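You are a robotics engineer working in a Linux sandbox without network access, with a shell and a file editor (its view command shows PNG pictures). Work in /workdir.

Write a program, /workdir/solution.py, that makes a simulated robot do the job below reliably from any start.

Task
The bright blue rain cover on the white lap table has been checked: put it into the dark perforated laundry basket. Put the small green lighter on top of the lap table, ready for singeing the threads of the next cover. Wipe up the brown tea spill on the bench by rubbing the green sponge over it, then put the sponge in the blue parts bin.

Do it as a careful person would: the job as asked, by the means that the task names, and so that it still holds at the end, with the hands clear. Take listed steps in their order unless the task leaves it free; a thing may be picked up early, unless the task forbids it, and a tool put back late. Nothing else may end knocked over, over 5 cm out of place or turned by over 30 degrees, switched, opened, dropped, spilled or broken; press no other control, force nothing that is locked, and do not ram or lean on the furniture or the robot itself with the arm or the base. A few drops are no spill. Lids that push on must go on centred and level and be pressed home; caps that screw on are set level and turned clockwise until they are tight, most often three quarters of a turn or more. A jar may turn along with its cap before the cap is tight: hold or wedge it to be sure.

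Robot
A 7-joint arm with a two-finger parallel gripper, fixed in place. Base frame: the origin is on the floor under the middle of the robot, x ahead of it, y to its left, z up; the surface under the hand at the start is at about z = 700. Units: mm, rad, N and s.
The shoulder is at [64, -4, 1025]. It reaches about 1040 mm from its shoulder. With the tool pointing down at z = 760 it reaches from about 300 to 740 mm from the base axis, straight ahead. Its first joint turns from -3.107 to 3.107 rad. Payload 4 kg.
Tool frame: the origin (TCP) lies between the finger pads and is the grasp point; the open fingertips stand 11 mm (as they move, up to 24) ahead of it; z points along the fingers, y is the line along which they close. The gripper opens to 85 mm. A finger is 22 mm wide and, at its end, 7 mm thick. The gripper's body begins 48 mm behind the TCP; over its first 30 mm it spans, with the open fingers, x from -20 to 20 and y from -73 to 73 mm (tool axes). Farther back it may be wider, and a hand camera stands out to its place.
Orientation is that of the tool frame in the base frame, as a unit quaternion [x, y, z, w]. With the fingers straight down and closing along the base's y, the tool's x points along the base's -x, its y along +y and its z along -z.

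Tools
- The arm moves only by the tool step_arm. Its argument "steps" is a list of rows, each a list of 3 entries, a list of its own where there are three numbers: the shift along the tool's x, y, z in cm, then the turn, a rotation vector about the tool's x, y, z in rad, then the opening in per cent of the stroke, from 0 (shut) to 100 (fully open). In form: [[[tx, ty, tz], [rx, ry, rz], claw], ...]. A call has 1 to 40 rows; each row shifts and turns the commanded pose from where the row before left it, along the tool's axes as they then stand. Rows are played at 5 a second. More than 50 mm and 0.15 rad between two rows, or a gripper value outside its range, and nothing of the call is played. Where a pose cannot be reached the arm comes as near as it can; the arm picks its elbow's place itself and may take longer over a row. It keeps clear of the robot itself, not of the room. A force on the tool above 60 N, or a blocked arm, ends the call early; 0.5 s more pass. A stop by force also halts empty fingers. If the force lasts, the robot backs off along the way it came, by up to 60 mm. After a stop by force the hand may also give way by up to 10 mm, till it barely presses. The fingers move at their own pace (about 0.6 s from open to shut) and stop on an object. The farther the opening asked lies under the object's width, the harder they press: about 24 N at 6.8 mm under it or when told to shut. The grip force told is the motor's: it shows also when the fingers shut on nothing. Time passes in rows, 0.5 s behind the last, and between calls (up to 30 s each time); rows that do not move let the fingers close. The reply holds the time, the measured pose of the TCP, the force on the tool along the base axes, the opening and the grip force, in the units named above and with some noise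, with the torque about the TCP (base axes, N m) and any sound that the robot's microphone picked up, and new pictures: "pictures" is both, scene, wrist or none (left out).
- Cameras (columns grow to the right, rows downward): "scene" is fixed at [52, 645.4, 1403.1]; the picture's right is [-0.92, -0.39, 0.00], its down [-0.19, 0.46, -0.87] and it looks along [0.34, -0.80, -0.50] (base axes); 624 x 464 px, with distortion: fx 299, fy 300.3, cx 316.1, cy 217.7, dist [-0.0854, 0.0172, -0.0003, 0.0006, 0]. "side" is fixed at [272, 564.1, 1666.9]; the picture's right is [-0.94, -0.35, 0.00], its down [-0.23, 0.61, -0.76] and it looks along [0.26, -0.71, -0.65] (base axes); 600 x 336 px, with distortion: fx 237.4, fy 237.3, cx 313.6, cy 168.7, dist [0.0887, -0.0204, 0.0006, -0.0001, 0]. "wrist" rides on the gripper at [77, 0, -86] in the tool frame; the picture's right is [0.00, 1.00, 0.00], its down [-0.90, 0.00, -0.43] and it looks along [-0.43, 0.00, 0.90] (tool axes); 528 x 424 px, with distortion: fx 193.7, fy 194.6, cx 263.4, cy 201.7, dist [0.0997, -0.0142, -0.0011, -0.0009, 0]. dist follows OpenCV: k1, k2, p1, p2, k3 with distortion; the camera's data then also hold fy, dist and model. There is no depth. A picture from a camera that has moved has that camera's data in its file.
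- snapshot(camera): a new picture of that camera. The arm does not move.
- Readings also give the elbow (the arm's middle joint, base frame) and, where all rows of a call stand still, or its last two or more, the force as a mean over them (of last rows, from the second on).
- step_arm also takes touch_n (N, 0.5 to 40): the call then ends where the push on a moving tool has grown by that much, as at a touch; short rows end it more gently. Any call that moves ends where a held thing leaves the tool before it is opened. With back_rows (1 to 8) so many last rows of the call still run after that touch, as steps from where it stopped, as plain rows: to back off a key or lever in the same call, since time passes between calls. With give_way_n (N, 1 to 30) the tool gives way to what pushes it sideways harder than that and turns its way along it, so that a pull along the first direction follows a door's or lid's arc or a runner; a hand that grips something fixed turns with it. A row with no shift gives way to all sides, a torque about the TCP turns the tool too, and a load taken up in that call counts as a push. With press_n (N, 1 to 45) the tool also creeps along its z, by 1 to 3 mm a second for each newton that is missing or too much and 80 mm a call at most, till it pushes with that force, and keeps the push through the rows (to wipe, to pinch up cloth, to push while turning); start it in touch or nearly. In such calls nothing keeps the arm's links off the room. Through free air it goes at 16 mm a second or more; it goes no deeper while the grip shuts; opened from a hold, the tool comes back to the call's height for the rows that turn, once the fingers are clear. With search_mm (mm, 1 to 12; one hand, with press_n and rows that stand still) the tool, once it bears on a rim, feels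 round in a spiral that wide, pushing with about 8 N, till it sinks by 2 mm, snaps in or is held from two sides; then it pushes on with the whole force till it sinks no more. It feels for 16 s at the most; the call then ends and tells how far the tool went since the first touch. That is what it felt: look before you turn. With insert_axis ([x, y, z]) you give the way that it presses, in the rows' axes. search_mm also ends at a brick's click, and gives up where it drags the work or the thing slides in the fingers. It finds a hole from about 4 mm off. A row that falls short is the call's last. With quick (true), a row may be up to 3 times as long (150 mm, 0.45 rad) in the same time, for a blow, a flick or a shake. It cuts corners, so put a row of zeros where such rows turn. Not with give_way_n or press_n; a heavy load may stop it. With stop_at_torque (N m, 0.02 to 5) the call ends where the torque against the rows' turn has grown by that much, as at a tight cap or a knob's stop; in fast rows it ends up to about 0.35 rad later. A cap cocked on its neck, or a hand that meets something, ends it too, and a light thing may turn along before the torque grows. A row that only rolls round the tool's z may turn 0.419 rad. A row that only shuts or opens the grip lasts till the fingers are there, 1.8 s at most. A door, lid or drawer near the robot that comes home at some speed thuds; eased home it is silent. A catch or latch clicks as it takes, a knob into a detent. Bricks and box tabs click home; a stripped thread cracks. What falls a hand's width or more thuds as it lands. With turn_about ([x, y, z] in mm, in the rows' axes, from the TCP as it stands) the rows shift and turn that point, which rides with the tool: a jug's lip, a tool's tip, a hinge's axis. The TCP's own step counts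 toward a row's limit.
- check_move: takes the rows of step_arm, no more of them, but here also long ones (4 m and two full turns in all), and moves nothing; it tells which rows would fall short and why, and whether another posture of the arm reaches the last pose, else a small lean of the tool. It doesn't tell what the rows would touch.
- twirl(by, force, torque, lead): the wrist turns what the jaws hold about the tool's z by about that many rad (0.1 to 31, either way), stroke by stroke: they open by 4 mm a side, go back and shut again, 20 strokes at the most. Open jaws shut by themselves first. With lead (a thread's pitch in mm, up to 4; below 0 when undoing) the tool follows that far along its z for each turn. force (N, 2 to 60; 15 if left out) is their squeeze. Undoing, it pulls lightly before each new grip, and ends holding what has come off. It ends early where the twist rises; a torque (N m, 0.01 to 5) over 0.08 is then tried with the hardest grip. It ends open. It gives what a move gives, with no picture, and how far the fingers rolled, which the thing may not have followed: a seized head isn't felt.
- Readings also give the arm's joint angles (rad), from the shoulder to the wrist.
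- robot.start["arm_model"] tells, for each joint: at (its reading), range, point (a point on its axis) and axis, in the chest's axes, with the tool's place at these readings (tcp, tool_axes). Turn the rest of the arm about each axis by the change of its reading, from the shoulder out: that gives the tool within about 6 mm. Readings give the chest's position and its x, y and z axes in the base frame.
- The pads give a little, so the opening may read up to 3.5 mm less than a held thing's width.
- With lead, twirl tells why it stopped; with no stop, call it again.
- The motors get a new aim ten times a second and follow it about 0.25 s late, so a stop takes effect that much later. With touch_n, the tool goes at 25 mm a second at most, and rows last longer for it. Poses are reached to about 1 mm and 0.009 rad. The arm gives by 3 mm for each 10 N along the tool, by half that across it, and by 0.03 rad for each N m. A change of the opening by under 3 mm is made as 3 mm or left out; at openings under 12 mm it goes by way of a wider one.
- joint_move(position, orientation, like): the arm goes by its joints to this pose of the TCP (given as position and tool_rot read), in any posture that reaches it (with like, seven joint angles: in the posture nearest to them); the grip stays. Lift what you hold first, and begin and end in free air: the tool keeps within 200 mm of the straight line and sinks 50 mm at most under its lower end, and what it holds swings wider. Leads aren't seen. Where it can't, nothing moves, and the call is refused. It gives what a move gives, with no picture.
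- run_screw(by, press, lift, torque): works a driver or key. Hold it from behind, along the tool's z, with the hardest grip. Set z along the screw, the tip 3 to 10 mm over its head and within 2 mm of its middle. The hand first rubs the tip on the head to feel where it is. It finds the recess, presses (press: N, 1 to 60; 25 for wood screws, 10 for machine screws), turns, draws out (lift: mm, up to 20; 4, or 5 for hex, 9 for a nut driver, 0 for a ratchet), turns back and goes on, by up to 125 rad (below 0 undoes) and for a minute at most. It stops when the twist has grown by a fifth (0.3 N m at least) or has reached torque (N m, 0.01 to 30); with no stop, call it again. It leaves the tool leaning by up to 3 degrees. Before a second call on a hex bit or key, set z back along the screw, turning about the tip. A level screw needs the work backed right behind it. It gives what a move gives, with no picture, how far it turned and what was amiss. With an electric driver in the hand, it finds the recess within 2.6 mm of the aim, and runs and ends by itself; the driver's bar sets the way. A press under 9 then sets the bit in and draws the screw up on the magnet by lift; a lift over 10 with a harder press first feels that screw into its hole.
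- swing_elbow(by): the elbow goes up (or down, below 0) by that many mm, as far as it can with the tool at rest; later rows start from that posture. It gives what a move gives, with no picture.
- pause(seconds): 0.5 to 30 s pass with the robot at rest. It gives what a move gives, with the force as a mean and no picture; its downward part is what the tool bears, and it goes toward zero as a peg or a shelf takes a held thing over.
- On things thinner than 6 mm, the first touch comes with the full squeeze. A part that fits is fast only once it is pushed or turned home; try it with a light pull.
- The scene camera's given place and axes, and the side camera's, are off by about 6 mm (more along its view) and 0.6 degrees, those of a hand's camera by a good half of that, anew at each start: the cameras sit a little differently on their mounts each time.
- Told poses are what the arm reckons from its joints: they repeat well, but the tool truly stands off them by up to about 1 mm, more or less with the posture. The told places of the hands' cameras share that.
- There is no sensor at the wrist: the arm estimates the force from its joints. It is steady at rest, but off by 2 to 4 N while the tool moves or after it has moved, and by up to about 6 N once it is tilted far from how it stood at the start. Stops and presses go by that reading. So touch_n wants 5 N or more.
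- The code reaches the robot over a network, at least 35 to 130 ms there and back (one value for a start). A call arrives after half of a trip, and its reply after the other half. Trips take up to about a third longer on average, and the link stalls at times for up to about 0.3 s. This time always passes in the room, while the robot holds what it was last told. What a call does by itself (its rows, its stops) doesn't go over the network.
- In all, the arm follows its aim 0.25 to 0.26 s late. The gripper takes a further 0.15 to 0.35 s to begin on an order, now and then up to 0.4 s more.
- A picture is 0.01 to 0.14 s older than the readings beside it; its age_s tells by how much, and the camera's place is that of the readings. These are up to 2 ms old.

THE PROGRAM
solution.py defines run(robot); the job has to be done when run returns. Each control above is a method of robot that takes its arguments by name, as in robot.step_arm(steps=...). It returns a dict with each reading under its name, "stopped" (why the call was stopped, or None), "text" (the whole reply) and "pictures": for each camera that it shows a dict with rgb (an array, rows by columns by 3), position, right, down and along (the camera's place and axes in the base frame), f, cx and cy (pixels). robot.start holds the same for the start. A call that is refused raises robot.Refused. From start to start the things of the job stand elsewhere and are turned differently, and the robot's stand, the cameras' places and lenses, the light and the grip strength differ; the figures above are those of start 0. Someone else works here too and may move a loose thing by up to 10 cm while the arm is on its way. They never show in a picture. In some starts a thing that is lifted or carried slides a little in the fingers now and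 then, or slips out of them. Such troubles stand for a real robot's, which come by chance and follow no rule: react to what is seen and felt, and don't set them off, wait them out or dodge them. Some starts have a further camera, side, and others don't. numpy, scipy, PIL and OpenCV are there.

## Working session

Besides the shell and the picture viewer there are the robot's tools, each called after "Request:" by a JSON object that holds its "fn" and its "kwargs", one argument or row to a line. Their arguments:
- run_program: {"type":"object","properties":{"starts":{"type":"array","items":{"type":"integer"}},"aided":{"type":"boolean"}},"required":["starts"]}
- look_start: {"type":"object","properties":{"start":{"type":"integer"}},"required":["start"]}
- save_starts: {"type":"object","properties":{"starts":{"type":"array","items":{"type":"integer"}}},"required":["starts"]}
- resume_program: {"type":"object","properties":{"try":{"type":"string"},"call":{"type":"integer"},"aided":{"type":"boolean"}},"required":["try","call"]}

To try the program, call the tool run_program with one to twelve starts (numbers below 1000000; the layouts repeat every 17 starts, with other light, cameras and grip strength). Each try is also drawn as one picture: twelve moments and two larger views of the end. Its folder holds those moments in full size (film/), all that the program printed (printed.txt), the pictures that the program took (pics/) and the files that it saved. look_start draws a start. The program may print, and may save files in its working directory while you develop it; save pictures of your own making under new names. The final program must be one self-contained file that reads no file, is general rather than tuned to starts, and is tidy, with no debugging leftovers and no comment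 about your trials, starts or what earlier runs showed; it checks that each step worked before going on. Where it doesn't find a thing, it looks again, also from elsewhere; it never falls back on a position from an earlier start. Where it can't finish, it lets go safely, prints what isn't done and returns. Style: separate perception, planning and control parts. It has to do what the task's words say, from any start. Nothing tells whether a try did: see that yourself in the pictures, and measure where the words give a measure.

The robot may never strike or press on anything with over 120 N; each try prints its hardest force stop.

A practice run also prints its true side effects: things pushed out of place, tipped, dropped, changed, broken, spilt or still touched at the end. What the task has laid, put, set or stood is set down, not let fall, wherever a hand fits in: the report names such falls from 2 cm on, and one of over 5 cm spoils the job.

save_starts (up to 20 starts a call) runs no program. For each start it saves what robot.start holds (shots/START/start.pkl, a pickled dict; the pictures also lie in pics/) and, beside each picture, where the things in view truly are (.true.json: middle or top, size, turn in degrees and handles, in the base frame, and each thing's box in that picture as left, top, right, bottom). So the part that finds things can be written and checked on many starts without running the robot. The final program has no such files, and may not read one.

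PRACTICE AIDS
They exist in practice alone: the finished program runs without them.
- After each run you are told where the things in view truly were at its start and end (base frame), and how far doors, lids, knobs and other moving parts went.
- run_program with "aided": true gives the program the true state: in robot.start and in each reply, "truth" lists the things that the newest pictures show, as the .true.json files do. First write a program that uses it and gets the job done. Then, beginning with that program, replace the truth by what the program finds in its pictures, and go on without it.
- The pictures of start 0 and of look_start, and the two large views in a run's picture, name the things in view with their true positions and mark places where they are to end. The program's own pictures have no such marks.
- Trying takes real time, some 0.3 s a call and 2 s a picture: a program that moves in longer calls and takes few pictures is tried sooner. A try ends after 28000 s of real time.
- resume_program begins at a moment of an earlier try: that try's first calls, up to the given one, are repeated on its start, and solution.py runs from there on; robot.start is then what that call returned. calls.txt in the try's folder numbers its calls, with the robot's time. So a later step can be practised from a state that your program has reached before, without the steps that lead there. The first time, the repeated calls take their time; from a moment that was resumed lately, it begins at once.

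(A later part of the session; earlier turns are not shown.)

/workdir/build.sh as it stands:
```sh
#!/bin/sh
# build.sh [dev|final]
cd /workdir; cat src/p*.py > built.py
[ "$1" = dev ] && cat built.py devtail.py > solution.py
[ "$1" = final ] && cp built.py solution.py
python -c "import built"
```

View /workdir/v/a.png

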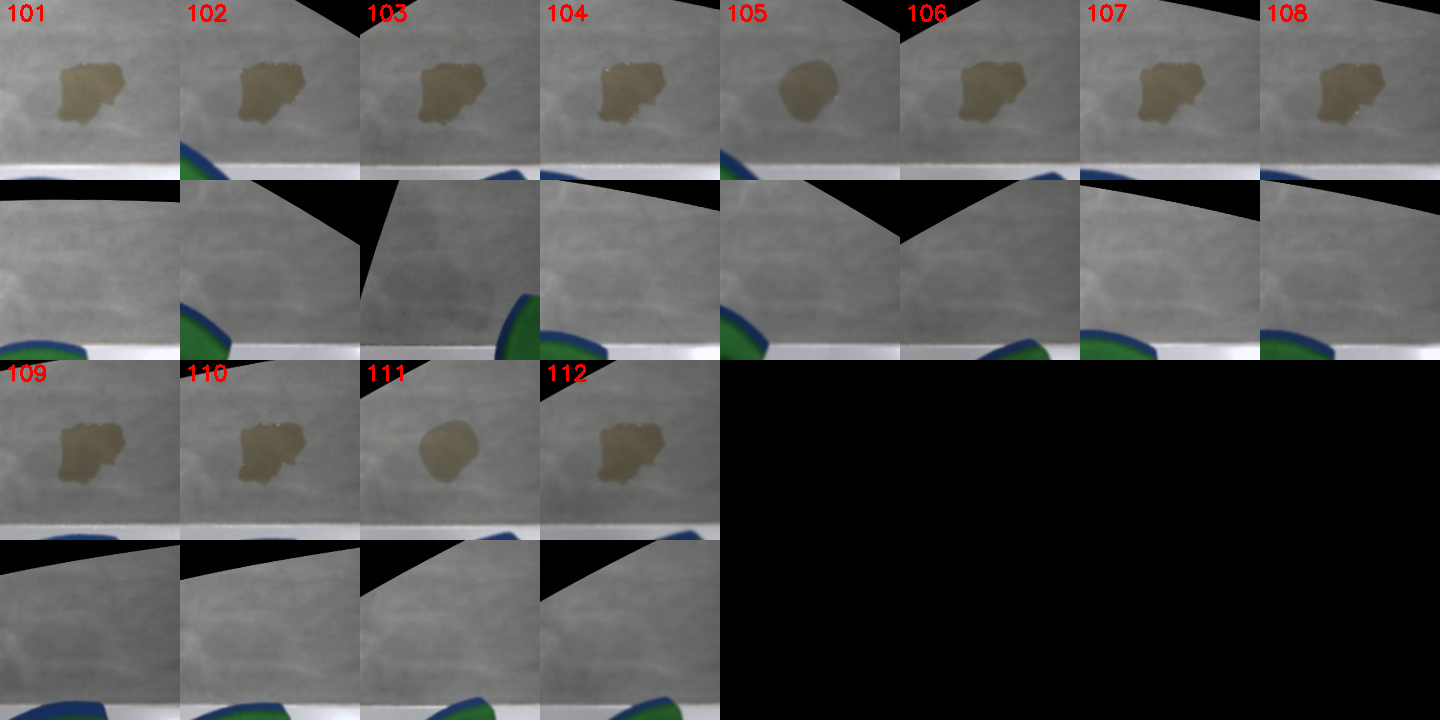

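```bash
cd /workdir && cat src/p2_planning.py src/p3_control.py
```

```text
# ======================================================================================
# Planning
# ======================================================================================

def hand_axes(yaw, lean=0.0, toward=None):
    """Fingers down with the camera on the side of `yaw`, then leant to point `toward`."""
    down = np.column_stack([heading(yaw), -heading(yaw + np.pi / 2), -UP])
    return leaning(lean, yaw if toward is None else toward) @ down


def leaning(lean, toward):
    return turn(heading(toward - np.pi / 2), lean)


def hand_spheres(opening):
    """Rows of x, y, z and radius in the tool frame: the fingers, and the rest of the hand."""
    half, tip = opening / 2, fingertip_reach(opening)
    finger = [(7, half + 4, tip - 4, 4), (-7, half + 4, tip - 4, 4), (5, half + 6, tip - 18, 7),
              (-5, half + 6, tip - 18, 7)]
    linkage = [(0, half + 13, tip - 40, 14), (0, half / 2 + 33, -52, 20), (0, half / 2 + 28, -82, 20),
               (0, 18, -70, 22), (-45, 14, -90, 9), (-45, 14, -112, 9)]
    cameras = [(73, 8, -98, 9), (84, 8, -93, 9), (90, 8, -106, 9), (79, 8, -111, 9), (52, 3, -110, 12),
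               (60, 22, -150, 24)]
    wrist = [(0, 0, -112, 39), (0, 0, -150, 42), (0, 0, -190, 45), (0, 0, -230, 45), (0, 0, -270, 47)]

    def mirrored(rows):
        return np.vstack([rows, np.array(rows) * [1, -1, 1, 1]])

    return mirrored(finger), np.vstack([mirrored(linkage + cameras), wrist])


def outline_distance(own, half, radius):
    """The signed level distance from a rectangle with rounded corners."""
    beyond = np.abs(own[:, :2]) - half + radius
    return np.linalg.norm(np.maximum(beyond, 0), axis=1) + np.minimum(beyond.max(axis=1), 0) - radius


def block_distance(thing, points, radius):
    own, half = thing.to_own(points), np.array(thing.size) / 2
    level, upright = outline_distance(own, half[:2], radius), np.abs(own[:, 2] - half[2]) - half[2]
    return np.hypot(np.maximum(level, 0), np.maximum(upright, 0)) + np.minimum(np.maximum(level, upright), 0)


def table_distance(table, points):
    """The distance from the lap table's top, its legs, and whatever may lie deep under it."""
    length, width, height = table.size
    parts = [([0, 0, height - 25], (length, width, 25)), ([0, 0, 0], (length, width - 2 * OVERHANG, height))]
    parts += [([side * (length / 2 - 50), 0, 0], (100, width, height)) for side in (1, -1)]
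    return np.min([block_distance(Thing(table.to_base(foot), table.yaw, size), points, 40)
                   for foot, size in parts], axis=0)


def tub_distance(thing, points, foot, wall, radius):
    """The distance from the walls of an open container that narrows toward its foot."""
    own = thing.to_own(points)
    height = np.clip(own[:, 2:] / thing.size[2], 0, 1)
    half = (foot + height * np.subtract(thing.size[:2], foot) - wall) / 2
    above = np.maximum(own[:, 2] - thing.size[2] + wall / 2, 0)
    return np.hypot(outline_distance(own, half, radius), above) - wall / 2


@dataclass
class Room:
    """The standing things that the hand has to keep clear of."""
    table: Thing = None
    basket: Thing = None
    bin: Thing = None
    bottle: Thing = None

    def floor_distance(self, points):
        gaps = points[:, 2] - BENCH
        return np.minimum(gaps, table_distance(self.table, points)) if self.table else gaps

    def wall_distance(self, points):
        gaps = [np.full(len(points), np.inf)]
        if self.basket:
            gaps.append(tub_distance(self.basket, points, BASKET_FOOT, 26, 40))
        if self.bin:
            gaps.append(tub_distance(self.bin, points, (BIN[0] - 20, BIN[1] - 8), 6, 0))
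        if self.bottle:
            gaps.append(block_distance(self.bottle, points, BOTTLE[0] / 2))
        return np.min(gaps, axis=0)

    def over_table(self, points):
        return self.table.inset(points) > 0

    def open_bench(self, point):
        """Whether a point lies over a part of the bench that nothing stands on."""
        covered = any(thing and thing.inset(point) > overhang
                      for thing, overhang in ((self.table, OVERHANG - 30), (self.basket, 20), (self.bin, 0)))
        return 120 < point[0] < 800 and not covered


class Linkage:
    """The arm as two links from the shoulder to the wrist, with the elbow up."""

    ROLL_LIMIT = 2.3

    def __init__(self, start):
        model = start["arm_model"]
        places = np.array([*model["point"], model["tcp"]]) @ np.array(start["chest axes"])
        places += start["chest position"]
        self.shoulder = np.array([places[0, 0], places[0, 1], places[1, 2]])
        self.upper, self.fore, self.hand = (distance(places[i], places[i + 2]) for i in (1, 3, 5))
        folded = model["range"][3][1]
        self.nearest = abs(self.upper + self.fore * np.exp(1j * folded)) + 4
        self.farthest = self.upper + self.fore - 12
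        self.bend_limit = model["range"][5][1] - 0.06

    def bearing(self, point):
        return float(np.arctan2(point[1] - self.shoulder[1], point[0] - self.shoulder[0]))

    def radius(self, points):
        return np.linalg.norm((points - self.shoulder)[..., :2], axis=-1)

    def wrist(self, pose):
        return pose.at - self.hand * pose.axes[:, 2]

    def posture(self, pose):
        """The joint angles and the elbow's place that come nearest to a pose."""
        wrist = self.wrist(pose)
        bearing, span = self.bearing(wrist), distance(wrist, self.shoulder)
        cosine = (span ** 2 - self.upper ** 2 - self.fore ** 2) / (2 * self.upper * self.fore)
        fold = np.arccos(np.clip(cosine, -1, 1))
        pitch = (np.arccos((wrist[2] - self.shoulder[2]) / span)
                 - np.angle(self.upper + self.fore * np.exp(1j * fold)))
        elbow = self.shoulder + self.upper * (np.sin(pitch) * heading(bearing) + np.cos(pitch) * UP)
        bend = np.arccos((wrist - elbow) @ pose.axes[:, 2] / distance(wrist, elbow))
        roll = wrap(np.arctan2(pose.axes[1, 0], pose.axes[0, 0]) - bearing)
        return np.array([bearing, pitch, 0.0, fold, 0.0, bend, roll]), elbow

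    def slack(self, pose):
        """How well a pose is within reach, in mm or hundredths of a rad; below zero it is not."""
        angles, _ = self.posture(pose)
        span = distance(self.wrist(pose), self.shoulder)
        return min(span - self.nearest, self.farthest - span,
                   100 * (self.bend_limit - angles[5]), 100 * (self.ROLL_LIMIT - abs(angles[6])))

    def within_reach(self, pose):
        """The pose, shifted in or out and leant outward as far as the arm's length and wrist demand."""
        bearing, lean = self.bearing(pose.at), 0.0
        for _ in range(5):
            axes = leaning(lean, bearing) @ pose.axes
            wrist = self.wrist(Pose(pose.at, axes))
            radius, rise = self.radius(wrist), wrist[2] - self.shoulder[2]
            least, most = (np.sqrt(max(span ** 2 - rise ** 2, 0))
                           for span in (self.nearest + 1, self.farthest - 1))
            eased = Pose(pose.at + (np.clip(radius, least, most) - radius) * heading(self.bearing(wrist)), axes)
            excess = self.posture(eased)[0][5] - self.bend_limit
            if excess < 0:
                break
            lean += excess + 0.01
        return eased

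    def swing(self, start, goal):
        """Poses from one to the other, on a curve round the robot and without a full roll."""
        def polar(pose):
            wrist = self.wrist(pose)
            bearing = self.bearing(wrist)
            twist = Pose(wrist, hand_axes(bearing)).turn_to(pose)
            return np.array([bearing, self.radius(wrist), wrist[2], *twist])

        def pose_at(bearing, radius, height, *twist):
            axes = hand_axes(bearing) @ turn(twist, 1.0)
            wrist = self.shoulder * [1, 1, 0] + radius * heading(bearing) + height * UP
            return self.within_reach(Pose(wrist + self.hand * axes[:, 2], axes))

        first, last = polar(start), polar(goal)
        count = 1 + int(max(distance(start.at, goal.at) / 27, np.abs(last - first)[[0, 3, 4, 5]].max() / 0.1))
        return [pose_at(*values) for values in np.linspace(first, last, count + 1)[1:-1]] + [goal]


@dataclass
class Grip:
    """How a thing is held: the pose in which it was taken, and where it then lay."""
    pose: Pose
    thing: Thing
    kind: Kind
    opening: float

    @property
    def soft_colours(self):
        return [look.colour for look in self.kind.looks if self.kind.squeeze]

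    @property
    def yaw(self):
        """The heading of the thing's end that is on the camera's side."""
        ahead = heading(self.thing.yaw) @ self.pose.axes[:, 0] > 0
        return self.thing.yaw + (0 if ahead else np.pi)

    def carrying(self, foot, rotation):
        """The pose that has the thing's foot at this place, turned by this rotation."""
        return Pose(foot + rotation @ (self.pose.at - self.thing.foot), rotation @ self.pose.axes)

    def spheres(self, pose):
        """The held thing as spheres in the base frame, with the hand at this pose."""
        length, width, height = self.thing.size
        radius = min(width, height) / 2
        own = slab(length - 2 * radius, width - 2 * radius, radius, height - radius)
        in_hand = (self.thing.to_base(own) - self.pose.at) @ self.pose.axes
        return np.column_stack([pose.to_base(in_hand), np.full(len(own), radius)])


@dataclass
class Dangle:
    """The cover as it hangs from a pinch: the pose in which it was taken, and its length."""
    pose: Pose
    length: float
    soft_colours = ("bright_blue",)

    def spheres(self, pose):
        middles = pose.at + 30 * pose.axes[:, 2] * [1, 1, 0] - np.outer([70, self.length - 55], UP)
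        return np.column_stack([middles, [55.0, 55.0]])


class Planner:
    """Chooses hand poses and paths that are within reach and clear of the room."""

    SURVEY_HEIGHT = 1180.0

    def __init__(self, start):
        self.linkage, self.room = Linkage(start), Room()
        hand = pose_of(start)
        self.camera = (start["pictures"]["wrist"]["position"] - hand.at) @ hand.axes

    def clearance(self, poses, opening, load=None, landing=False):
        """The least gap between robot and room; when landing, fingers and load may touch a floor."""
        fingers, body = hand_spheres(opening)
        hard, soft = [], []
        for pose in poses:
            forearm = np.linspace(self.linkage.wrist(pose), self.linkage.posture(pose)[1], 6)
            hard += [np.column_stack([pose.to_base(body[:, :3]), body[:, 3]]),
                     np.column_stack([forearm, np.full(6, 52.0)])]
            soft += [np.column_stack([pose.to_base(fingers[:, :3]), fingers[:, 3]])]
            soft += [load.spheres(pose)] if load else []
        everything = np.vstack(hard + soft)
        aloft = np.vstack(hard) if landing else everything
        return min((self.room.wall_distance(everything[:, :3]) - everything[:, 3]).min(),
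                   (self.room.floor_distance(aloft[:, :3]) - aloft[:, 3]).min())

    def way_out(self, pose):
        """The level shift that takes a low hand, and what it may hold, out from under the lap table."""
        table = self.room.table
        if not table or pose.at[2] > table.top - 50:
            return np.zeros(3)
        spheres = np.vstack([hand_spheres(60)[1], [0, 0, 15, 60]])
        middles = pose.to_base(spheres[:, :3])
        depth = (table.inset(middles) + spheres[:, 3])[middles[:, 2] < table.top].max()
        side = np.sign(table.to_own(pose.at)[1])
        return max(depth + 18, 0) * side * heading(table.yaw + np.pi / 2)

    def column(self, pose, height):
        """Poses from this one up by a height, as straight as the arm and the lap table allow."""
        steps = np.linspace(0, height, 2 + int(abs(height) / 30))[1:]
        way_out, off_floor = self.way_out(pose), max(BENCH + 55 - pose.at[2], 0)
        shifts = [step * UP + np.clip((step - off_floor) / 20, 0, 1) * way_out for step in steps]
        return [pose] + [self.linkage.within_reach(Pose(pose.at + shift, pose.axes)) for shift in shifts]

    def hover(self, pose, height):
        return self.column(pose, height)[-1]

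    def route(self, start, goal, opening, load=None):
        """A path to the goal: direct if there is one, else by way of an easy pose near the robot."""
        with suppress(Setback):
            return self.arch(start, goal, opening, load)
        easy = self.outward(400, self.linkage.bearing(goal.at), BENCH + 330, 0.1)
        return self.arch(start, easy, opening, load) + self.arch(easy, goal, opening, load)

    def arch(self, start, goal, opening, load):
        """The lowest path up, across and down that keeps well clear of everything."""
        wanted = min(self.clearance([start, goal], opening, load), 30) - 2
        low, high = sorted([start.at[2], goal.at[2]])
        paths = []
        for level in [low, high] + list(high + np.array([40, 80, 130, 190, 260, 340, 420])):
            up, down = (self.column(pose, max(level - pose.at[2], 0)) for pose in (start, goal))
            across = self.linkage.swing(up[-1], down[-1])
            path = up[1:] + across + down[::-1][1:]
            if min(self.linkage.slack(pose) for pose in across) < -6:
                continue
            near = distance(up[-1].at[:2], down[-1].at[:2]) < 40 and np.linalg.norm(start.turn_to(goal)) < 0.3
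            margin = min(self.clearance(path, opening, load) - wanted,
                         self.clearance(across, opening, load) - (wanted if near else 30))
            if margin >= 0:
                return path
            paths.append((margin, path))
        margin, path = max(paths, key=lambda entry: entry[0], default=(-np.inf, None))
        if margin < -22 or margin + wanted < 0 < wanted:
            raise Setback("no clear way for the hand")
        return path

    def best(self, options, opening, roomy, load=None, rise=160):
        """Of (pose, cost) options to land at, the one best in reach, clearance and cost."""
        ranked = []
        for pose, cost in options:
            slack = self.linkage.slack(pose)
            if slack >= 0:
                roll = self.linkage.posture(pose)[0][6]
                ranked.append((cost + 1.5 * roll ** 2 + 0.3 * max(15 - slack, 0), pose))
        choice, least = None, np.inf
        for cost, pose in sorted(ranked, key=lambda entry: entry[0]):
            if cost >= least:
                break
            gap = self.clearance(self.column(pose, rise), opening, load, landing=True)
            cost += 2 * max(roomy - gap, 0)
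            if gap > 2 and cost < least:
                choice, least = pose, cost
        if choice is None:
            raise Setback("no room for the hand")
        return choice

    def outward(self, radius, bearing, height, lean):
        at = self.linkage.shoulder * [1, 1, 0] + radius * heading(bearing) + height * UP
        return Pose(at, hand_axes(bearing, lean))

    def neutral(self):
        return self.outward(330, 0.0, self.SURVEY_HEIGHT, 0.15)

    def survey(self, again):
        """High poses that show the bench near the robot, and then all that stands farther out."""
        shift = 1.0 if again else 0.0
        near = [Pose(np.array([x, y - 110 * shift, self.SURVEY_HEIGHT]), hand_axes(0.0, 0.15))
                for x, y in [(300, 420), (390, 30), (310, -360)]]
        far = [self.outward(540, bearing + 0.2 * shift, self.SURVEY_HEIGHT + 60, 0.8)
               for bearing in (-0.8, -0.38, 0.05, 0.48)]
        return near + far

    def vantages(self, target, span, aside, opening, load):
        """Two poses, side by side, that show a point past the hand; a load stays over the bench."""
        bearing = self.linkage.bearing(target)
        sight = np.array([0.0 if load else -0.12, 0.0, 1.0])
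        options = []
        for lean, roll, farther in itertools.product(
                np.arange(-0.4, 1.0, 0.05), (0, -0.7, 0.7, -1.4, 1.4), (0, 60, 140)):
            axes = hand_axes(bearing + roll, lean, bearing)
            poses = [Pose(target - axes @ ((span + farther) * sight + self.camera + [0, side * aside, 0]), axes)
                     for side in (-1, 1)]
            if min(self.linkage.slack(pose) for pose in poses) > 0:
                lines = np.vstack([np.linspace(pose.to_base(self.camera), target, 30)[:-4] for pose in poses])
                blocked = min(self.room.floor_distance(lines).min(), self.room.wall_distance(lines).min()) < 10
                overhang = max(target[0] - 75 - min(pose.at[0] for pose in poses), 0) if load else 0
                options.append((40 * abs(lean - 0.1) + 8 * abs(roll) + farther / 6 + overhang / 3 + 80 * blocked,
                                poses))
        for _, poses in sorted(options, key=lambda option: option[0]):
            if self.clearance(poses, opening, load) > 32:
                return poses
        raise Setback("no place to look from")

    def grasp(self, box, kind, current):
        """A pose that takes a box across its width."""
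        tips = np.array([(x, y * width / 2, fingertip_reach(width)) for x in (-11, 11) for y in (-1, 1)
                         for width in (box.size[1] * max(kind.squeeze, 0.6), kind.opening)])
        twists = [(list_, 0) for list_ in (0, -0.1, 0.1, -0.2, 0.2)] + [(0, skew) for skew in kind.skews]
        options = []
        for yaw, lean, (list_, skew), shift in itertools.product(
                (box.yaw, box.yaw + np.pi), np.arange(-0.4, 1.01, 0.1), twists, (0, -9, 9, -16, 16, -22)):
            axes = leaning(list_, yaw + np.pi / 2) @ hand_axes(yaw + skew, lean)
            middle = box.foot + shift * heading(yaw) - 16 * axes[:, 2] * [1, 1, 0]
            pose = Pose(middle + (box.size[2] - kind.bite - (tips @ axes[2]).min()) * UP, axes)
            cost = (25 * abs(lean - kind.lean) + 70 * abs(list_) + 45 * abs(skew) + 0.6 * abs(shift)
                    + np.linalg.norm(self.way_out(pose)) / 10 + 2 * np.linalg.norm(current.turn_to(pose)))
            options.append((pose, cost))
        return self.best(options, kind.opening, roomy=14)

    def pinch(self, cloth, opening, attempt):
        """A pose that pinches a cloth well inside its edge; each attempt tries another spot."""
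        bearing = self.linkage.bearing(cloth.middle)
        wish = cloth.middle - min(0.45 * cloth.depth.max(), 45) * heading(bearing + 1.3 * attempt)
        inner = cloth.points[cloth.depth > 0.4 * cloth.depth.max()]
        spots = inner[np.argsort(np.linalg.norm(inner - wish, axis=1))[[0, len(inner) // 8, len(inner) // 3]]]
        options = [(Pose(spot, hand_axes(bearing + yaw, lean, bearing)),
                    distance(spot, wish) / 4 + 30 * abs(lean - 0.5) + 5 * abs(yaw))
                   for spot in spots for lean in np.arange(0, 0.91, 0.05) for yaw in (0, -0.7, 0.7, -1.4, 1.4)]
        return self.best(options, opening, roomy=10)

    def into_basket(self, opening):
        """A pose low in the basket, as near to its middle as the arm can get."""
        basket = self.room.basket
        bearing = self.linkage.bearing(basket.foot)
        options = []
        for back, aside, height, lean in itertools.product(
                range(0, 101, 12), (0, -15, 15, -35, 35), (135, 150, 165), np.arange(0.2, 0.81, 0.05)):
            at = basket.foot - back * heading(bearing) + aside * heading(bearing + np.pi / 2) + height * UP
            options.append((Pose(at, hand_axes(bearing, lean)),
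                            np.hypot(back, aside) / 6 + (height - 135) / 2 + 10 * lean))
        return self.best(options, opening, roomy=35, rise=320)

    def onto_table(self, grip, opening):
        """A pose that sets the held thing down near the middle of the lap table.

        A thing held on its narrow side is rolled past its tipping point, so that it lies down flat.
        """
        table = self.room.table
        rolls = (-0.7, 0.7) if grip.thing.on_edge else (0.0,)
        options = []
        for along, across in itertools.product((0, -60, 60, -120, 120), (0, -25, 25, -50, 50, -75, 75)):
            foot = table.to_base([along, across, TABLE[2]])
            bearing = self.linkage.bearing(foot)
            for yaw, tip, roll in itertools.product(np.arange(-2.0, 2.1, 0.4), np.arange(0, 0.41, 0.05), rolls):
                rotation = (leaning(tip, bearing) @ turn(UP, bearing + yaw - grip.yaw)
                            @ turn(heading(grip.yaw), roll))
                lift = 0.45 * (tip * grip.thing.size[0] + abs(roll) * grip.thing.size[1])
                options.append((grip.carrying(foot + lift * UP, rotation),
                                abs(along) / 12 + abs(across) / 8 + 120 * tip))
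        return self.best(options, opening, roomy=15, rise=40)

    def into_bin(self, grip, opening):
        """A pose that sets the held thing on the floor of the parts bin."""
        parts_bin = self.room.bin
        options = []
        for quarter, along, ahead, tip, list_ in itertools.product(
                range(4), (0, -20, 20), range(-12, 29, 5), np.arange(-0.3, 0.31, 0.05), (0, -0.12, 0.12)):
            yaw = parts_bin.yaw + quarter * np.pi / 2
            rotation = leaning(list_, yaw + np.pi / 2) @ leaning(tip, yaw) @ turn(UP, yaw - grip.yaw)
            foot = parts_bin.to_base([along, 0, 3 + 0.4 * np.hypot(tip, list_) * grip.thing.size[0]])
            options.append((grip.carrying(foot + ahead * heading(yaw), rotation),
                            abs(along) / 8 + abs(ahead) / 10 + 30 * abs(tip) + 50 * abs(list_)))
        return self.best(options, opening, roomy=14, load=grip)

    def wipe(self, grip, spill, attempt):
        """Poses that rub the held sponge to and fro over the whole spill, lane by lane."""
        length, width, _ = grip.thing.size
        middle = spill.mean(axis=0)
        bearing = self.linkage.bearing(middle)
        plans = []
        for roll, tip in itertools.product(np.arange(-2.0, 2.1, 0.4), (0, 0.05, 0.1, 0.15, 0.2)):
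            area = Thing(middle, bearing + roll, grip.thing.size)
            rotation = leaning(tip, bearing + np.pi) @ turn(UP, area.yaw - grip.yaw)
            own = area.to_own(spill)
            low, high = own.min(axis=0), own.max(axis=0)
            spread = max((high[0] - low[0] - length) / 2 + 16, 6)
            lanes = (low[0] + high[0]) / 2 + np.linspace(-spread, spread, 2 + int(spread / 20))
            ends = [low[1] - width / 2 - 14, high[1] + width / 2 + 14]
            path = []
            for lane in [*lanes, lanes.mean(), lanes.mean()]:
                path += [grip.carrying(area.to_base([lane, end, 0]), rotation) for end in ends]
                ends.reverse()
            slack = min(self.linkage.slack(pose) for pose in path)
            gap = self.clearance(path + [path[0].raised(60), path[-1].raised(60)], grip.opening, grip, True)
            if slack > 0 and gap > 3:
                cost = 100 * tip + 3 * abs(roll - 0.8 * attempt) + 2 * max(20 - gap, 0) + max(6 - slack, 0)
                plans.append((cost, path))
        if not plans:
            raise Setback("no room to wipe")
        return min(plans, key=lambda plan: plan[0])[1]


# ======================================================================================
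# Control
# ======================================================================================

class Arm:
    """Turns poses into calls to the robot, and keeps its newest reading."""

    STROKE = 85.0
    TOUCH = 6.0

    def __init__(self, robot):
        self.robot, self.reading = robot, robot.start
        self.asked = min(self.opening, self.STROKE)

    @property
    def pose(self):
        return pose_of(self.reading)

    @property
    def opening(self):
        return float(self.reading["gripper_width"])

    @property
    def squeezing(self):
        """Whether the fingers press on something other than each other."""
        return self.opening > 0.7 and self.reading["gripper_force"] > 1.5

    @property
    def twisted(self):
        """Whether the elbow has swung far aside, or the wrist has flipped over."""
        angles = np.abs(self.reading["joint angles"])
        return angles[2] > 1.0 or angles[4] > 1.6

    def row(self, shift=(0, 0, 0), twist=(0, 0, 0)):
        return [[float(x) / 10 for x in shift], [float(x) for x in twist], 100 * self.asked / self.STROKE]

    def rows(self, path, step):
        rows, here = [], self.pose
        for pose in path:
            shift, twist = pose.at - here.at, here.turn_to(pose)
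            count = int(np.ceil(max(np.linalg.norm(shift) / step, np.linalg.norm(twist) / 0.14) - 1e-3))
            for i in range(count):
                axes = here.axes @ turn(twist, i / count)
                rows.append(self.row(shift @ axes / count, twist / count))
            here = pose
        return rows

    def play(self, rows, **options):
        """Play rows; tells whether they ended at a touch, and raises at any other stop."""
        for first in range(0, len(rows), 40):
            self.reading = self.robot.step_arm(steps=rows[first:first + 40], **options)
            stop = self.reading["stopped"]
            if stop and "as much as was asked" in stop:
                return True
            if stop:
                raise Setback(stop.split(";")[0])
        return False

    def follow(self, path, step=36):
        self.play(self.rows(path, step))
        if distance(self.pose.at, path[-1].at) > 12 or np.linalg.norm(self.pose.turn_to(path[-1])) > 0.1:
            raise Setback("the arm fell short of a pose")

    def draw_back(self, length):
        """Move the hand away along its fingers."""
        self.follow([Pose(self.pose.to_base([0, 0, -length]), self.pose.axes)], 12)

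    def feel(self, path, tolerance):
        """Creep along a path till something is touched; tells how far its end was still off."""
        for _ in range(4):
            before = self.pose.at
            left = [pose for pose in path[:-1] if pose.at[2] < before[2] - 1] + path[-1:]
            touched = self.play(self.rows(left, 20), touch_n=self.TOUCH)
            remaining = distance(self.pose.at, path[-1].at)
            if not touched or remaining < tolerance or distance(self.pose.at, before) < 6:
                break
        return remaining

    @property
    def push(self):
        """The force that the tool reads against its fingers' direction."""
        return float(-np.array(self.reading["force"]) @ self.pose.axes[:, 2])

    def rub(self, path, force):
        """Follow a level path at the present height, pressing down all the way."""
        height = self.pose.at[2]
        self.play(self.rows([pose.raised(height - pose.at[2]) for pose in path], 12), press_n=force)

    def grip(self, opening):
        self.asked = float(np.clip(opening, 0, self.STROKE))
        self.play([self.row()] * 3)

    def reposture(self, pose, angles):
        self.reading = self.robot.joint_move(
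            position=pose.at.tolist(), orientation=Rotation.from_matrix(pose.axes).as_quat().tolist(),
            like=angles.tolist())

    def picture(self):
        return self.robot.snapshot(camera="wrist")["pictures"]["wrist"]
```

```bash
cd /workdir && cp -r src bak/src_033 && ./build.sh final && cmp solution.py built.py && wc -l solution.py && grep -n -i -E "open\(|pickle|truth|imwrite|\.save|start [0-9]|trial|debug|TODO" solution.py; grep -n "print(" solution.py; grep -n "#" solution.py | grep -v "=====" ; md5sum solution.py; ls runs/033_start101 runs/033_start101/pics | head -30
```

```text
1649 solution.py
1297:        print("Not done: " + "; ".join(undone) if undone else "The job is done.")
1307:                print(f"Could not {name} at try {attempt + 1}: {trouble}")
21:# Length, width and height of the things of the job.
28:OVERHANG = 130.0        # how far under the lap table's top the hand may go
36:    painted: float      # the upper share of its height that has the colour
37:    hue: tuple          # in degrees
38:    rim: float          # the pixels all round it that lose the colour
47:    doubtful: float     # the match below which a blob is not taken for it
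49:    opening: float      # the fingers' opening on the way down to it
50:    squeeze: float      # the opening to ask for, as a share of its width
51:    bite: float         # how far below its top the fingertips reach in a grip
52:    lean: float         # the lean of the hand that suits its later use
53:    skews: tuple = ()   # angles off square from which the closing fingers turn it straight
140:# Perception
721:# Planning
1167:# Control
1268:# The job
1281:        # A picture with nothing usable in it can end in any of the last three.
1311:    # ---- Moving and looking
1392:    # ---- Holding, recovering and letting go
1437:    # ---- The cover
1508:    # ---- The lighter and the sponge
71c51ec8dd28f84d9c06ff63f248d587  solution.py
runs/033_start101:
calls.txt
film
film.png
log.txt
pics
printed.txt
solution.py
views

runs/033_start101/pics:
000_scene.json
000_scene.png
000_side.json
000_side.png
000_wrist.json
000_wrist.png
003_wrist.json
003_wrist.png
005_wrist.json
005_wrist.png
008_wrist.json
008_wrist.png
010_wrist.json
010_wrist.png
013_wrist.json
013_wrist.png
015_wrist.json
015_wrist.png
018_wrist.json
```

Request:
{"fn": "run_program", "kwargs": {
  "starts": [113,114,115,116,117,118,119,120,121,122,123,124]
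}}

```text
start 113: the program ran to its end; ended at 194 s after 96 calls; force stops 0; side effects: none; picture: runs/034_start113/film.png
truly, at the start (base frame, mm): bright blue rain cover middle [844.0, 183.0, 960.0], its own corners (two of the hem, then the upper outer ends) [[759.0, 269.0, 967.0], [753.0, 132.0, 959.0], [904.0, 30.0, 971.0], [949.0, 297.0, 959.0]], the middle of its top edge [933.0, 167.0, 953.0], 90% lying open; laundry basket middle [770.0, -515.0, 874.0], turned -90.0 degrees; thread lighter middle [382.0, 71.0, 706.0], turned -162.0 degrees; lap table top top [780.0, 80.0, 950.0], turned -90.0 degrees; scouring sponge middle [330.0, -230.0, 713.0]; parts bin middle [294.0, -475.0, 762.0], turned 65.0 degrees
truly, at the end (base frame, mm): bright blue rain cover middle [716.0, -489.0, 778.0], its own corners (two of the hem, then the upper outer ends) [[713.0, -417.0, 764.0], [660.0, -458.0, 789.0], [717.0, -499.0, 749.0], [785.0, -519.0, 751.0]], the middle of its top edge [728.0, -576.0, 787.0], 39% lying open; laundry basket middle [770.0, -515.0, 874.0], turned -90.0 degrees; thread lighter middle [784.0, 101.0, 956.0], turned -172.0 degrees; lap table top top [780.0, 80.0, 950.0], turned -90.0 degrees; scouring sponge middle [285.0, -491.0, 717.0]; parts bin middle [294.0, -475.0, 762.0], turned 65.0 degrees; bottle cap middle [508.0, -308.0, 891.0], turned 110.0 degrees
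truly, parts that move: left folding leg turns from 0 (shut) to 96 (open) degrees: -0 at the start, -0 to 0.1 on the way, 0.1 at the end; right folding leg turns from 0 (shut) to 96 (open) degrees: -0 at the start, -0 to -0 on the way, -0 at the end
The job is done.

start 114: the program ran to its end; ended at 193 s after 96 calls; force stops 0; side effects: none; picture: runs/034_start114/film.png
truly, at the start (base frame, mm): bright blue rain cover middle [844.0, 333.0, 960.0], its own corners (two of the hem, then the upper outer ends) [[759.0, 420.0, 967.0], [753.0, 282.0, 959.0], [904.0, 180.0, 971.0], [949.0, 447.0, 959.0]], the middle of its top edge [933.0, 317.0, 953.0], 90% lying open; laundry basket middle [770.0, -365.0, 874.0], turned -90.0 degrees; thread lighter middle [360.0, 354.0, 706.0], turned -179.0 degrees; lap table top top [780.0, 230.0, 950.0], turned -90.0 degrees; scouring sponge middle [330.0, -80.0, 713.0]; parts bin middle [323.0, -339.0, 762.0], turned -5.0 degrees; bottle cap middle [508.0, -158.0, 891.0], turned 110.0 degrees
truly, at the end (base frame, mm): bright blue rain cover middle [758.0, -375.0, 787.0], its own corners (two of the hem, then the upper outer ends) [[753.0, -317.0, 757.0], [707.0, -419.0, 822.0], [724.0, -378.0, 749.0], [813.0, -409.0, 756.0]], the middle of its top edge [738.0, -425.0, 792.0], 31% lying open; laundry basket middle [770.0, -365.0, 874.0], turned -90.0 degrees; thread lighter middle [781.0, 251.0, 956.0], turned -161.0 degrees; lap table top top [780.0, 230.0, 950.0], turned -90.0 degrees; scouring sponge middle [343.0, -340.0, 717.0]; parts bin middle [323.0, -339.0, 762.0], turned -5.0 degrees; bottle cap middle [508.0, -158.0, 891.0], turned 110.0 degrees; water bottle middle [508.0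, -158.0, 799.0], turned 110.0 degrees
truly, parts that move: left folding leg turns from 0 (shut) to 96 (open) degrees: -0 at the start, -0 to -0 on the way, 0 at the end; right folding leg turns from 0 (shut) to 96 (open) degrees: -0 at the start, -0 to -0 on the way, -0 at the end
The job is done.

start 115: the program ran to its end; ended at 229 s after 109 calls; force stops 0; side effects: none; picture: runs/034_start115/film.png
truly, at the start (base frame, mm): bright blue rain cover middle [844.0, 333.0, 960.0], its own corners (two of the hem, then the upper outer ends) [[759.0, 419.0, 967.0], [753.0, 282.0, 959.0], [904.0, 180.0, 971.0], [949.0, 447.0, 959.0]], the middle of its top edge [933.0, 317.0, 953.0], 90% lying open; laundry basket middle [770.0, -365.0, 874.0], turned -90.0 degrees; thread lighter middle [241.0, 260.0, 706.0], turned -18.0 degrees; lap table top top [780.0, 230.0, 950.0], turned -90.0 degrees; scouring sponge middle [330.0, -80.0, 713.0]; parts bin middle [338.0, -350.0, 762.0], turned -168.0 degrees; bottle cap middle [508.0, -158.0, 891.0], turned 110.0 degrees
truly, at the end (base frame, mm): bright blue rain cover middle [769.0, -390.0, 795.0], its own corners (two of the hem, then the upper outer ends) [[716.0, -374.0, 766.0], [702.0, -357.0, 830.0], [741.0, -384.0, 767.0], [841.0, -388.0, 730.0]], the middle of its top edge [845.0, -440.0, 795.0], 32% lying open; laundry basket middle [770.0, -365.0, 874.0], turned -90.0 degrees; thread lighter middle [754.0, 259.0, 956.0], turned 18.0 degrees; lap table top top [780.0, 230.0, 950.0], turned -90.0 degrees; scouring sponge middle [357.0, -347.0, 717.0]; parts bin middle [338.0, -350.0, 762.0], turned -168.0 degrees; bottle cap middle [508.0, -158.0, 891.0], turned 110.0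 degrees; water bottle middle [508.0, -158.0, 799.0], turned 110.0 degrees
truly, parts that move: left folding leg turns from 0 (shut) to 96 (open) degrees: -0 at the start, -0 to -0 on the way, -0 at the end; right folding leg turns from 0 (shut) to 96 (open) degrees: -0 at the start, -0 to -0 on the way, -0 at the end
Could not put the lighter on the lap table at try 1: stopped in row 29: the held thing left the tool
The job is done.

start 116: the program ran to its end; ended at 188 s after 96 calls; force stops 0; side effects: none; picture: runs/034_start116/film.png
truly, at the start (base frame, mm): bright blue rain cover middle [844.0, 183.0, 960.0], its own corners (two of the hem, then the upper outer ends) [[759.0, 269.0, 967.0], [753.0, 132.0, 959.0], [904.0, 30.0, 971.0], [949.0, 297.0, 959.0]], the middle of its top edge [933.0, 167.0, 953.0], 90% lying open; laundry basket middle [770.0, -515.0, 874.0], turned -90.0 degrees; thread lighter middle [324.0, 89.0, 706.0], turned 161.0 degrees; lap table top top [780.0, 80.0, 950.0], turned -90.0 degrees; scouring sponge middle [330.0, -230.0, 713.0]; parts bin middle [311.0, -425.0, 762.0], turned 112.0 degrees; bottle cap middle [508.0, -308.0, 891.0], turned 110.0 degrees
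truly, at the end (base frame, mm): bright blue rain cover middle [726.0, -517.0, 779.0], its own corners (two of the hem, then the upper outer ends) [[694.0, -475.0, 734.0], [652.0, -510.0, 764.0], [713.0, -496.0, 733.0], [796.0, -494.0, 745.0]], the middle of its top edge [805.0, -561.0, 788.0], 40% lying open; laundry basket middle [770.0, -515.0, 874.0], turned -90.0 degrees; thread lighter middle [731.0, 98.0, 956.0], turned -172.0 degrees; lap table top top [780.0, 80.0, 950.0], turned -90.0 degrees; scouring sponge middle [319.0, -446.0, 717.0]; parts bin middle [311.0, -425.0, 762.0], turned 112.0 degrees; bottle cap middle [508.0, -308.0, 891.0], turned 110.0 degrees
truly, parts that move: left folding leg turns from 0 (shut) to 96 (open) degrees: -0 at the start, -0 to -0 on the way, 0 at the end; right folding leg turns from 0 (shut) to 96 (open) degrees: -0 at the start, -0 to -0 on the way, -0 at the end
The job is done.

start 117: the program ran to its end; ended at 189 s after 96 calls; force stops 0; side effects: none; picture: runs/034_start117/film.png
truly, at the start (base frame, mm): bright blue rain cover middle [844.0, 433.0, 960.0], its own corners (two of the hem, then the upper outer ends) [[759.0, 520.0, 967.0], [753.0, 382.0, 959.0], [904.0, 280.0, 971.0], [949.0, 547.0, 959.0]], the middle of its top edge [933.0, 417.0, 953.0], 90% lying open; laundry basket middle [770.0, -265.0, 874.0], turned -90.0 degrees; thread lighter middle [324.0, 336.0, 706.0], turned -81.0 degrees; lap table top top [780.0, 330.0, 950.0], turned -90.0 degrees; scouring sponge middle [330.0, 20.0, 713.0]; parts bin middle [280.0, -206.0, 762.0], turned 166.0 degrees
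truly, at the end (base frame, mm): bright blue rain cover middle [747.0, -278.0, 790.0], its own corners (two of the hem, then the upper outer ends) [[700.0, -230.0, 775.0], [732.0, -335.0, 840.0], [710.0, -249.0, 734.0], [802.0, -257.0, 737.0]], the middle of its top edge [779.0, -325.0, 779.0], 32% lying open; laundry basket middle [770.0, -265.0, 874.0], turned -90.0 degrees; thread lighter middle [730.0, 355.0, 956.0], turned -152.0 degrees; lap table top top [780.0, 330.0, 950.0], turned -90.0 degrees; scouring sponge middle [300.0, -208.0, 717.0]; parts bin middle [280.0, -206.0, 762.0], turned 166.0 degrees; bottle cap middle [508.0, -58.0, 891.0], turned 110.0 degrees; water bottle middle [508.0, -58.0, 799.0], turned 110.0 degrees
truly, parts that move: right folding leg turns from 0 (shut) to 96 (open) degrees: -0 at the start, -0 to -0 on the way, -0 at the end; left folding leg turns from 0 (shut) to 96 (open) degrees: -0 at the start, -0 to -0 on the way, -0 at the end
The job is done.

start 118: the program ran to its end; ended at 209 s after 96 calls; force stops 0; side effects: none; picture: runs/034_start118/film.png
truly, at the start (base frame, mm): bright blue rain cover middle [894.0, 233.0, 960.0], its own corners (two of the hem, then the upper outer ends) [[809.0, 319.0, 967.0], [803.0, 182.0, 959.0], [954.0, 80.0, 971.0], [999.0, 347.0, 959.0]], the middle of its top edge [983.0, 217.0, 953.0], 90% lying open; laundry basket middle [820.0, -465.0, 874.0], turned -90.0 degrees; thread lighter middle [261.0, 282.0, 706.0], turned 178.0 degrees; lap table top top [830.0, 130.0, 950.0], turned -90.0 degrees; scouring sponge middle [380.0, -180.0, 713.0]; parts bin middle [340.0, -397.0, 762.0], turned -165.0 degrees
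truly, at the end (base frame, mm): bright blue rain cover middle [794.0, -446.0, 789.0], its own corners (two of the hem, then the upper outer ends) [[738.0, -430.0, 769.0], [736.0, -411.0, 834.0], [773.0, -468.0, 738.0], [846.0, -409.0, 752.0]], the middle of its top edge [870.0, -479.0, 765.0], 32% lying open; laundry basket middle [820.0, -465.0, 874.0], turned -90.0 degrees; thread lighter middle [815.0, 150.0, 956.0], turned -168.0 degrees; lap table top top [830.0, 130.0, 950.0], turned -90.0 degrees; scouring sponge middle [357.0, -396.0, 717.0]; parts bin middle [340.0, -397.0, 762.0], turned -165.0 degrees; bottle cap middle [558.0, -258.0, 891.0], turned 110.0 degrees
truly, parts that move: left folding leg turns from 0 (shut) to 96 (open) degrees: -0 at the start, -0 to -0 on the way, 0 at the end; right folding leg turns from 0 (shut) to 96 (open) degrees: -0 at the start, -0 to -0 on the way, -0 at the end
The job is done.

start 119: the program ran to its end; ended at 210 s after 96 calls; force stops 0; side effects: none; picture: runs/034_start119/film.png
truly, at the start (base frame, mm): bright blue rain cover middle [844.0, 83.0, 960.0], its own corners (two of the hem, then the upper outer ends) [[759.0, 169.0, 967.0], [753.0, 32.0, 959.0], [904.0, -70.0, 971.0], [949.0, 197.0, 959.0]], the middle of its top edge [933.0, 67.0, 953.0], 90% lying open; laundry basket middle [770.0, -615.0, 874.0], turned -90.0 degrees; thread lighter middle [350.0, 143.0, 706.0], turned -124.0 degrees; lap table top top [780.0, -20.0, 950.0], turned -90.0 degrees; scouring sponge middle [330.0, -330.0, 713.0]; parts bin middle [336.0, -597.0, 762.0], turned 11.0 degrees
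truly, at the end (base frame, mm): bright blue rain cover middle [746.0, -620.0, 797.0], its own corners (two of the hem, then the upper outer ends) [[709.0, -583.0, 774.0], [690.0, -587.0, 810.0], [731.0, -648.0, 743.0], [769.0, -590.0, 746.0]], the middle of its top edge [822.0, -634.0, 780.0], 30% lying open; laundry basket middle [770.0, -615.0, 874.0], turned -90.0 degrees; thread lighter middle [780.0, -1.0, 956.0], turned 180.0 degrees; lap table top top [780.0, -20.0, 950.0], turned -90.0 degrees; scouring sponge middle [356.0, -593.0, 717.0]; parts bin middle [336.0, -597.0, 762.0], turned 11.0 degrees
truly, parts that move: left folding leg turns from 0 (shut) to 96 (open) degrees: -0 at the start, -0 to -0 on the way, 0 at the end; right folding leg turns from 0 (shut) to 96 (open) degrees: -0 at the start, -0 to -0 on the way, -0 at the end
The job is done.

start 120: the program ran to its end; ended at 188 s after 96 calls; force stops 0; side effects: none; picture: runs/034_start120/film.png
truly, at the start (base frame, mm): bright blue rain cover middle [894.0, 433.0, 960.0], its own corners (two of the hem, then the upper outer ends) [[809.0, 519.0, 967.0], [803.0, 382.0, 959.0], [954.0, 280.0, 971.0], [999.0, 547.0, 959.0]], the middle of its top edge [983.0, 417.0, 953.0], 90% lying open; laundry basket middle [820.0, -265.0, 874.0], turned -90.0 degrees; thread lighter middle [248.0, 181.0, 706.0], turned 102.0 degrees; lap table top top [830.0, 330.0, 950.0], turned -90.0 degrees; scouring sponge middle [380.0, 20.0, 713.0]; parts bin middle [360.0, -147.0, 762.0], turned 98.0 degrees
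truly, at the end (base frame, mm): bright blue rain cover middle [790.0, -288.0, 785.0], its own corners (two of the hem, then the upper outer ends) [[757.0, -239.0, 762.0], [725.0, -304.0, 841.0], [754.0, -243.0, 737.0], [857.0, -288.0, 742.0]], the middle of its top edge [818.0, -333.0, 761.0], 34% lying open; laundry basket middle [820.0, -265.0, 874.0], turned -90.0 degrees; thread lighter middle [781.0, 227.0, 956.0], turned 17.0 degrees; lap table top top [830.0, 330.0, 950.0], turned -90.0 degrees; scouring sponge middle [361.0, -168.0, 717.0]; parts bin middle [360.0, -147.0, 762.0], turned 98.0 degrees; bottle cap middle [558.0, -58.0, 891.0], turned 110.0 degrees; water bottle middle [558.0, -58.0, 799.0], turned 110.0 degrees
truly, parts that move: right folding leg turns from 0 (shut) to 96 (open) degrees: -0 at the start, -0 to -0 on the way, -0 at the end; left folding leg turns from 0 (shut) to 96 (open) degrees: -0 at the start, -0 to -0 on the way, 0 at the end
The job is done.

start 121: the program ran to its end; ended at 221 s after 110 calls; force stops 0; side effects: none; picture: runs/034_start121/film.png
truly, at the start (base frame, mm): bright blue rain cover middle [844.0, 183.0, 960.0], its own corners (two of the hem, then the upper outer ends) [[759.0, 270.0, 967.0], [753.0, 132.0, 959.0], [904.0, 30.0, 971.0], [949.0, 297.0, 959.0]], the middle of its top edge [933.0, 167.0, 953.0], 90% lying open; laundry basket middle [770.0, -515.0, 874.0], turned -90.0 degrees; thread lighter middle [323.0, 367.0, 706.0], turned -77.0 degrees; lap table top top [780.0, 80.0, 950.0], turned -90.0 degrees; scouring sponge middle [330.0, -230.0, 713.0]; parts bin middle [317.0, -449.0, 762.0], turned -41.0 degrees; bottle cap middle [508.0, -308.0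, 891.0], turned 110.0 degrees
truly, at the end (base frame, mm): bright blue rain cover middle [718.0, -499.0, 779.0], its own corners (two of the hem, then the upper outer ends) [[730.0, -424.0, 764.0], [655.0, -465.0, 754.0], [721.0, -508.0, 747.0], [793.0, -482.0, 753.0]], the middle of its top edge [786.0, -555.0, 804.0], 41% lying open; laundry basket middle [770.0, -515.0, 874.0], turned -90.0 degrees; thread lighter middle [744.0, 181.0, 956.0], turned -159.0 degrees; lap table top top [780.0, 80.0, 950.0], turned -90.0 degrees; scouring sponge middle [333.0, -463.0, 717.0]; parts bin middle [317.0, -449.0, 762.0], turned -41.0 degrees; bottle cap middle [508.0, -308.0, 891.0], turned 110.0 degrees
truly, parts that move: left folding leg turns from 0 (shut) to 96 (open) degrees: -0 at the start, -0 to -0 on the way, 0 at the end; right folding leg turns from 0 (shut) to 96 (open) degrees: -0 at the start, -0 to -0 on the way, -0 at the end
Could not put the lighter on the lap table at try 1: stopped in row 28: the held thing left the tool
The job is done.

start 122: the program ran to its end; ended at 193 s after 96 calls; force stops 0; side effects: none; picture: runs/034_start122/film.png
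truly, at the start (base frame, mm): bright blue rain cover middle [844.0, 83.0, 960.0], its own corners (two of the hem, then the upper outer ends) [[759.0, 169.0, 967.0], [753.0, 32.0, 959.0], [904.0, -70.0, 971.0], [949.0, 197.0, 959.0]], the middle of its top edge [933.0, 67.0, 953.0], 90% lying open; laundry basket middle [770.0, -615.0, 874.0], turned -90.0 degrees; thread lighter middle [345.0, -48.0, 706.0], turned -87.0 degrees; lap table top top [780.0, -20.0, 950.0], turned -90.0 degrees; scouring sponge middle [330.0, -330.0, 713.0]; parts bin middle [296.0, -549.0, 762.0], turned 31.0 degrees; bottle cap middle [508.0, -408.0, 891.0], turned 110.0 degrees
truly, at the end (base frame, mm): bright blue rain cover middle [740.0, -615.0, 792.0], its own corners (two of the hem, then the upper outer ends) [[724.0, -569.0, 757.0], [685.0, -576.0, 782.0], [731.0, -643.0, 747.0], [795.0, -609.0, 743.0]], the middle of its top edge [809.0, -663.0, 795.0], 35% lying open; laundry basket middle [770.0, -615.0, 874.0], turned -90.0 degrees; thread lighter middle [800.0, 0.0, 956.0], turned 0.0 degrees; lap table top top [780.0, -20.0, 950.0], turned -90.0 degrees; scouring sponge middle [279.0, -556.0, 717.0]; parts bin middle [296.0, -549.0, 762.0], turned 31.0 degrees
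truly, parts that move: left folding leg turns from 0 (shut) to 96 (open) degrees: -0 at the start, -0 to 0.1 on the way, 0.1 at the end; right folding leg turns from 0 (shut) to 96 (open) degrees: -0 at the start, -0 to -0 on the way, -0 at the end
The job is done.

start 123: the program ran to its end; ended at 308 s after 161 calls; force stops 0; side effects: none; picture: runs/034_start123/film.png
truly, at the start (base frame, mm): bright blue rain cover middle [844.0, 383.0, 960.0], its own corners (two of the hem, then the upper outer ends) [[759.0, 469.0, 967.0], [753.0, 332.0, 959.0], [904.0, 230.0, 971.0], [949.0, 497.0, 959.0]], the middle of its top edge [933.0, 367.0, 953.0], 90% lying open; laundry basket middle [770.0, -315.0, 874.0], turned -90.0 degrees; thread lighter middle [323.0, 552.0, 706.0], turned -80.0 degrees; lap table top top [780.0, 280.0, 950.0], turned -90.0 degrees; scouring sponge middle [330.0, -30.0, 713.0]; parts bin middle [347.0, -303.0, 762.0], turned -165.0 degrees; bottle cap middle [508.0, -108.0, 891.0], turned 110.0 degrees
truly, at the end (base frame, mm): bright blue rain cover middle [732.0, -331.0, 792.0], its own corners (two of the hem, then the upper outer ends) [[702.0, -266.0, 781.0], [705.0, -377.0, 817.0], [722.0, -296.0, 736.0], [781.0, -346.0, 758.0]], the middle of its top edge [741.0, -396.0, 778.0], 31% lying open; laundry basket middle [770.0, -315.0, 874.0], turned -90.0 degrees; thread lighter middle [777.0, 299.0, 956.0], turned -157.0 degrees; lap table top top [780.0, 280.0, 950.0], turned -90.0 degrees; scouring sponge middle [362.0, -299.0, 717.0]; parts bin middle [347.0, -303.0, 762.0], turned -165.0 degrees; bottle cap middle [508.0, -108.0, 891.0], turned 110.0 degrees; water bottle middle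 [508.0, -108.0, 799.0], turned 110.0 degrees
truly, parts that move: left folding leg turns from 0 (shut) to 96 (open) degrees: -0 at the start, -0 to 0.3 on the way, 0.3 at the end; right folding leg turns from 0 (shut) to 96 (open) degrees: -0 at the start, -0 to -0 on the way, 0 at the end
Could not put the lighter on the lap table at try 1: stopped in row 7: the held thing left the tool
Could not put the lighter on the lap table at try 2: stopped in row 4: the held thing left the tool
The job is done.

start 124: the program ran to its end; ended at 213 s after 110 calls; force stops 0; side effects: none; picture: runs/034_start124/film.png
truly, at the start (base frame, mm): bright blue rain cover middle [844.0, 183.0, 960.0], its own corners (two of the hem, then the upper outer ends) [[759.0, 270.0, 967.0], [753.0, 132.0, 959.0], [904.0, 30.0, 971.0], [949.0, 297.0, 959.0]], the middle of its top edge [933.0, 167.0, 953.0], 90% lying open; laundry basket middle [770.0, -515.0, 874.0], turned -90.0 degrees; thread lighter middle [322.0, 266.0, 706.0], turned -13.0 degrees; lap table top top [780.0, 80.0, 950.0], turned -90.0 degrees; scouring sponge middle [330.0, -230.0, 713.0]; parts bin middle [288.0, -398.0, 762.0], turned -119.0 degrees
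truly, at the end (base frame, mm): bright blue rain cover middle [721.0, -506.0, 779.0], its own corners (two of the hem, then the upper outer ends) [[682.0, -482.0, 733.0], [666.0, -450.0, 772.0], [719.0, -515.0, 740.0], [785.0, -481.0, 752.0]], the middle of its top edge [789.0, -557.0, 795.0], 37% lying open; laundry basket middle [770.0, -515.0, 874.0], turned -90.0 degrees; thread lighter middle [791.0, 100.0, 956.0], turned 7.0 degrees; lap table top top [780.0, 80.0, 950.0], turned -90.0 degrees; scouring sponge middle [280.0, -411.0, 717.0]; parts bin middle [288.0, -398.0, 762.0], turned -119.0 degrees; bottle cap middle [508.0, -308.0, 891.0], turned 110.0 degrees
truly, parts that move: left folding leg turns from 0 (shut) to 96 (open) degrees: -0 at the start, -0 to 0.1 on the way, 0.1 at the end; right folding leg turns from 0 (shut) to 96 (open) degrees: -0 at the start, -0 to -0 on the way, -0 at the end
The job is done.
```

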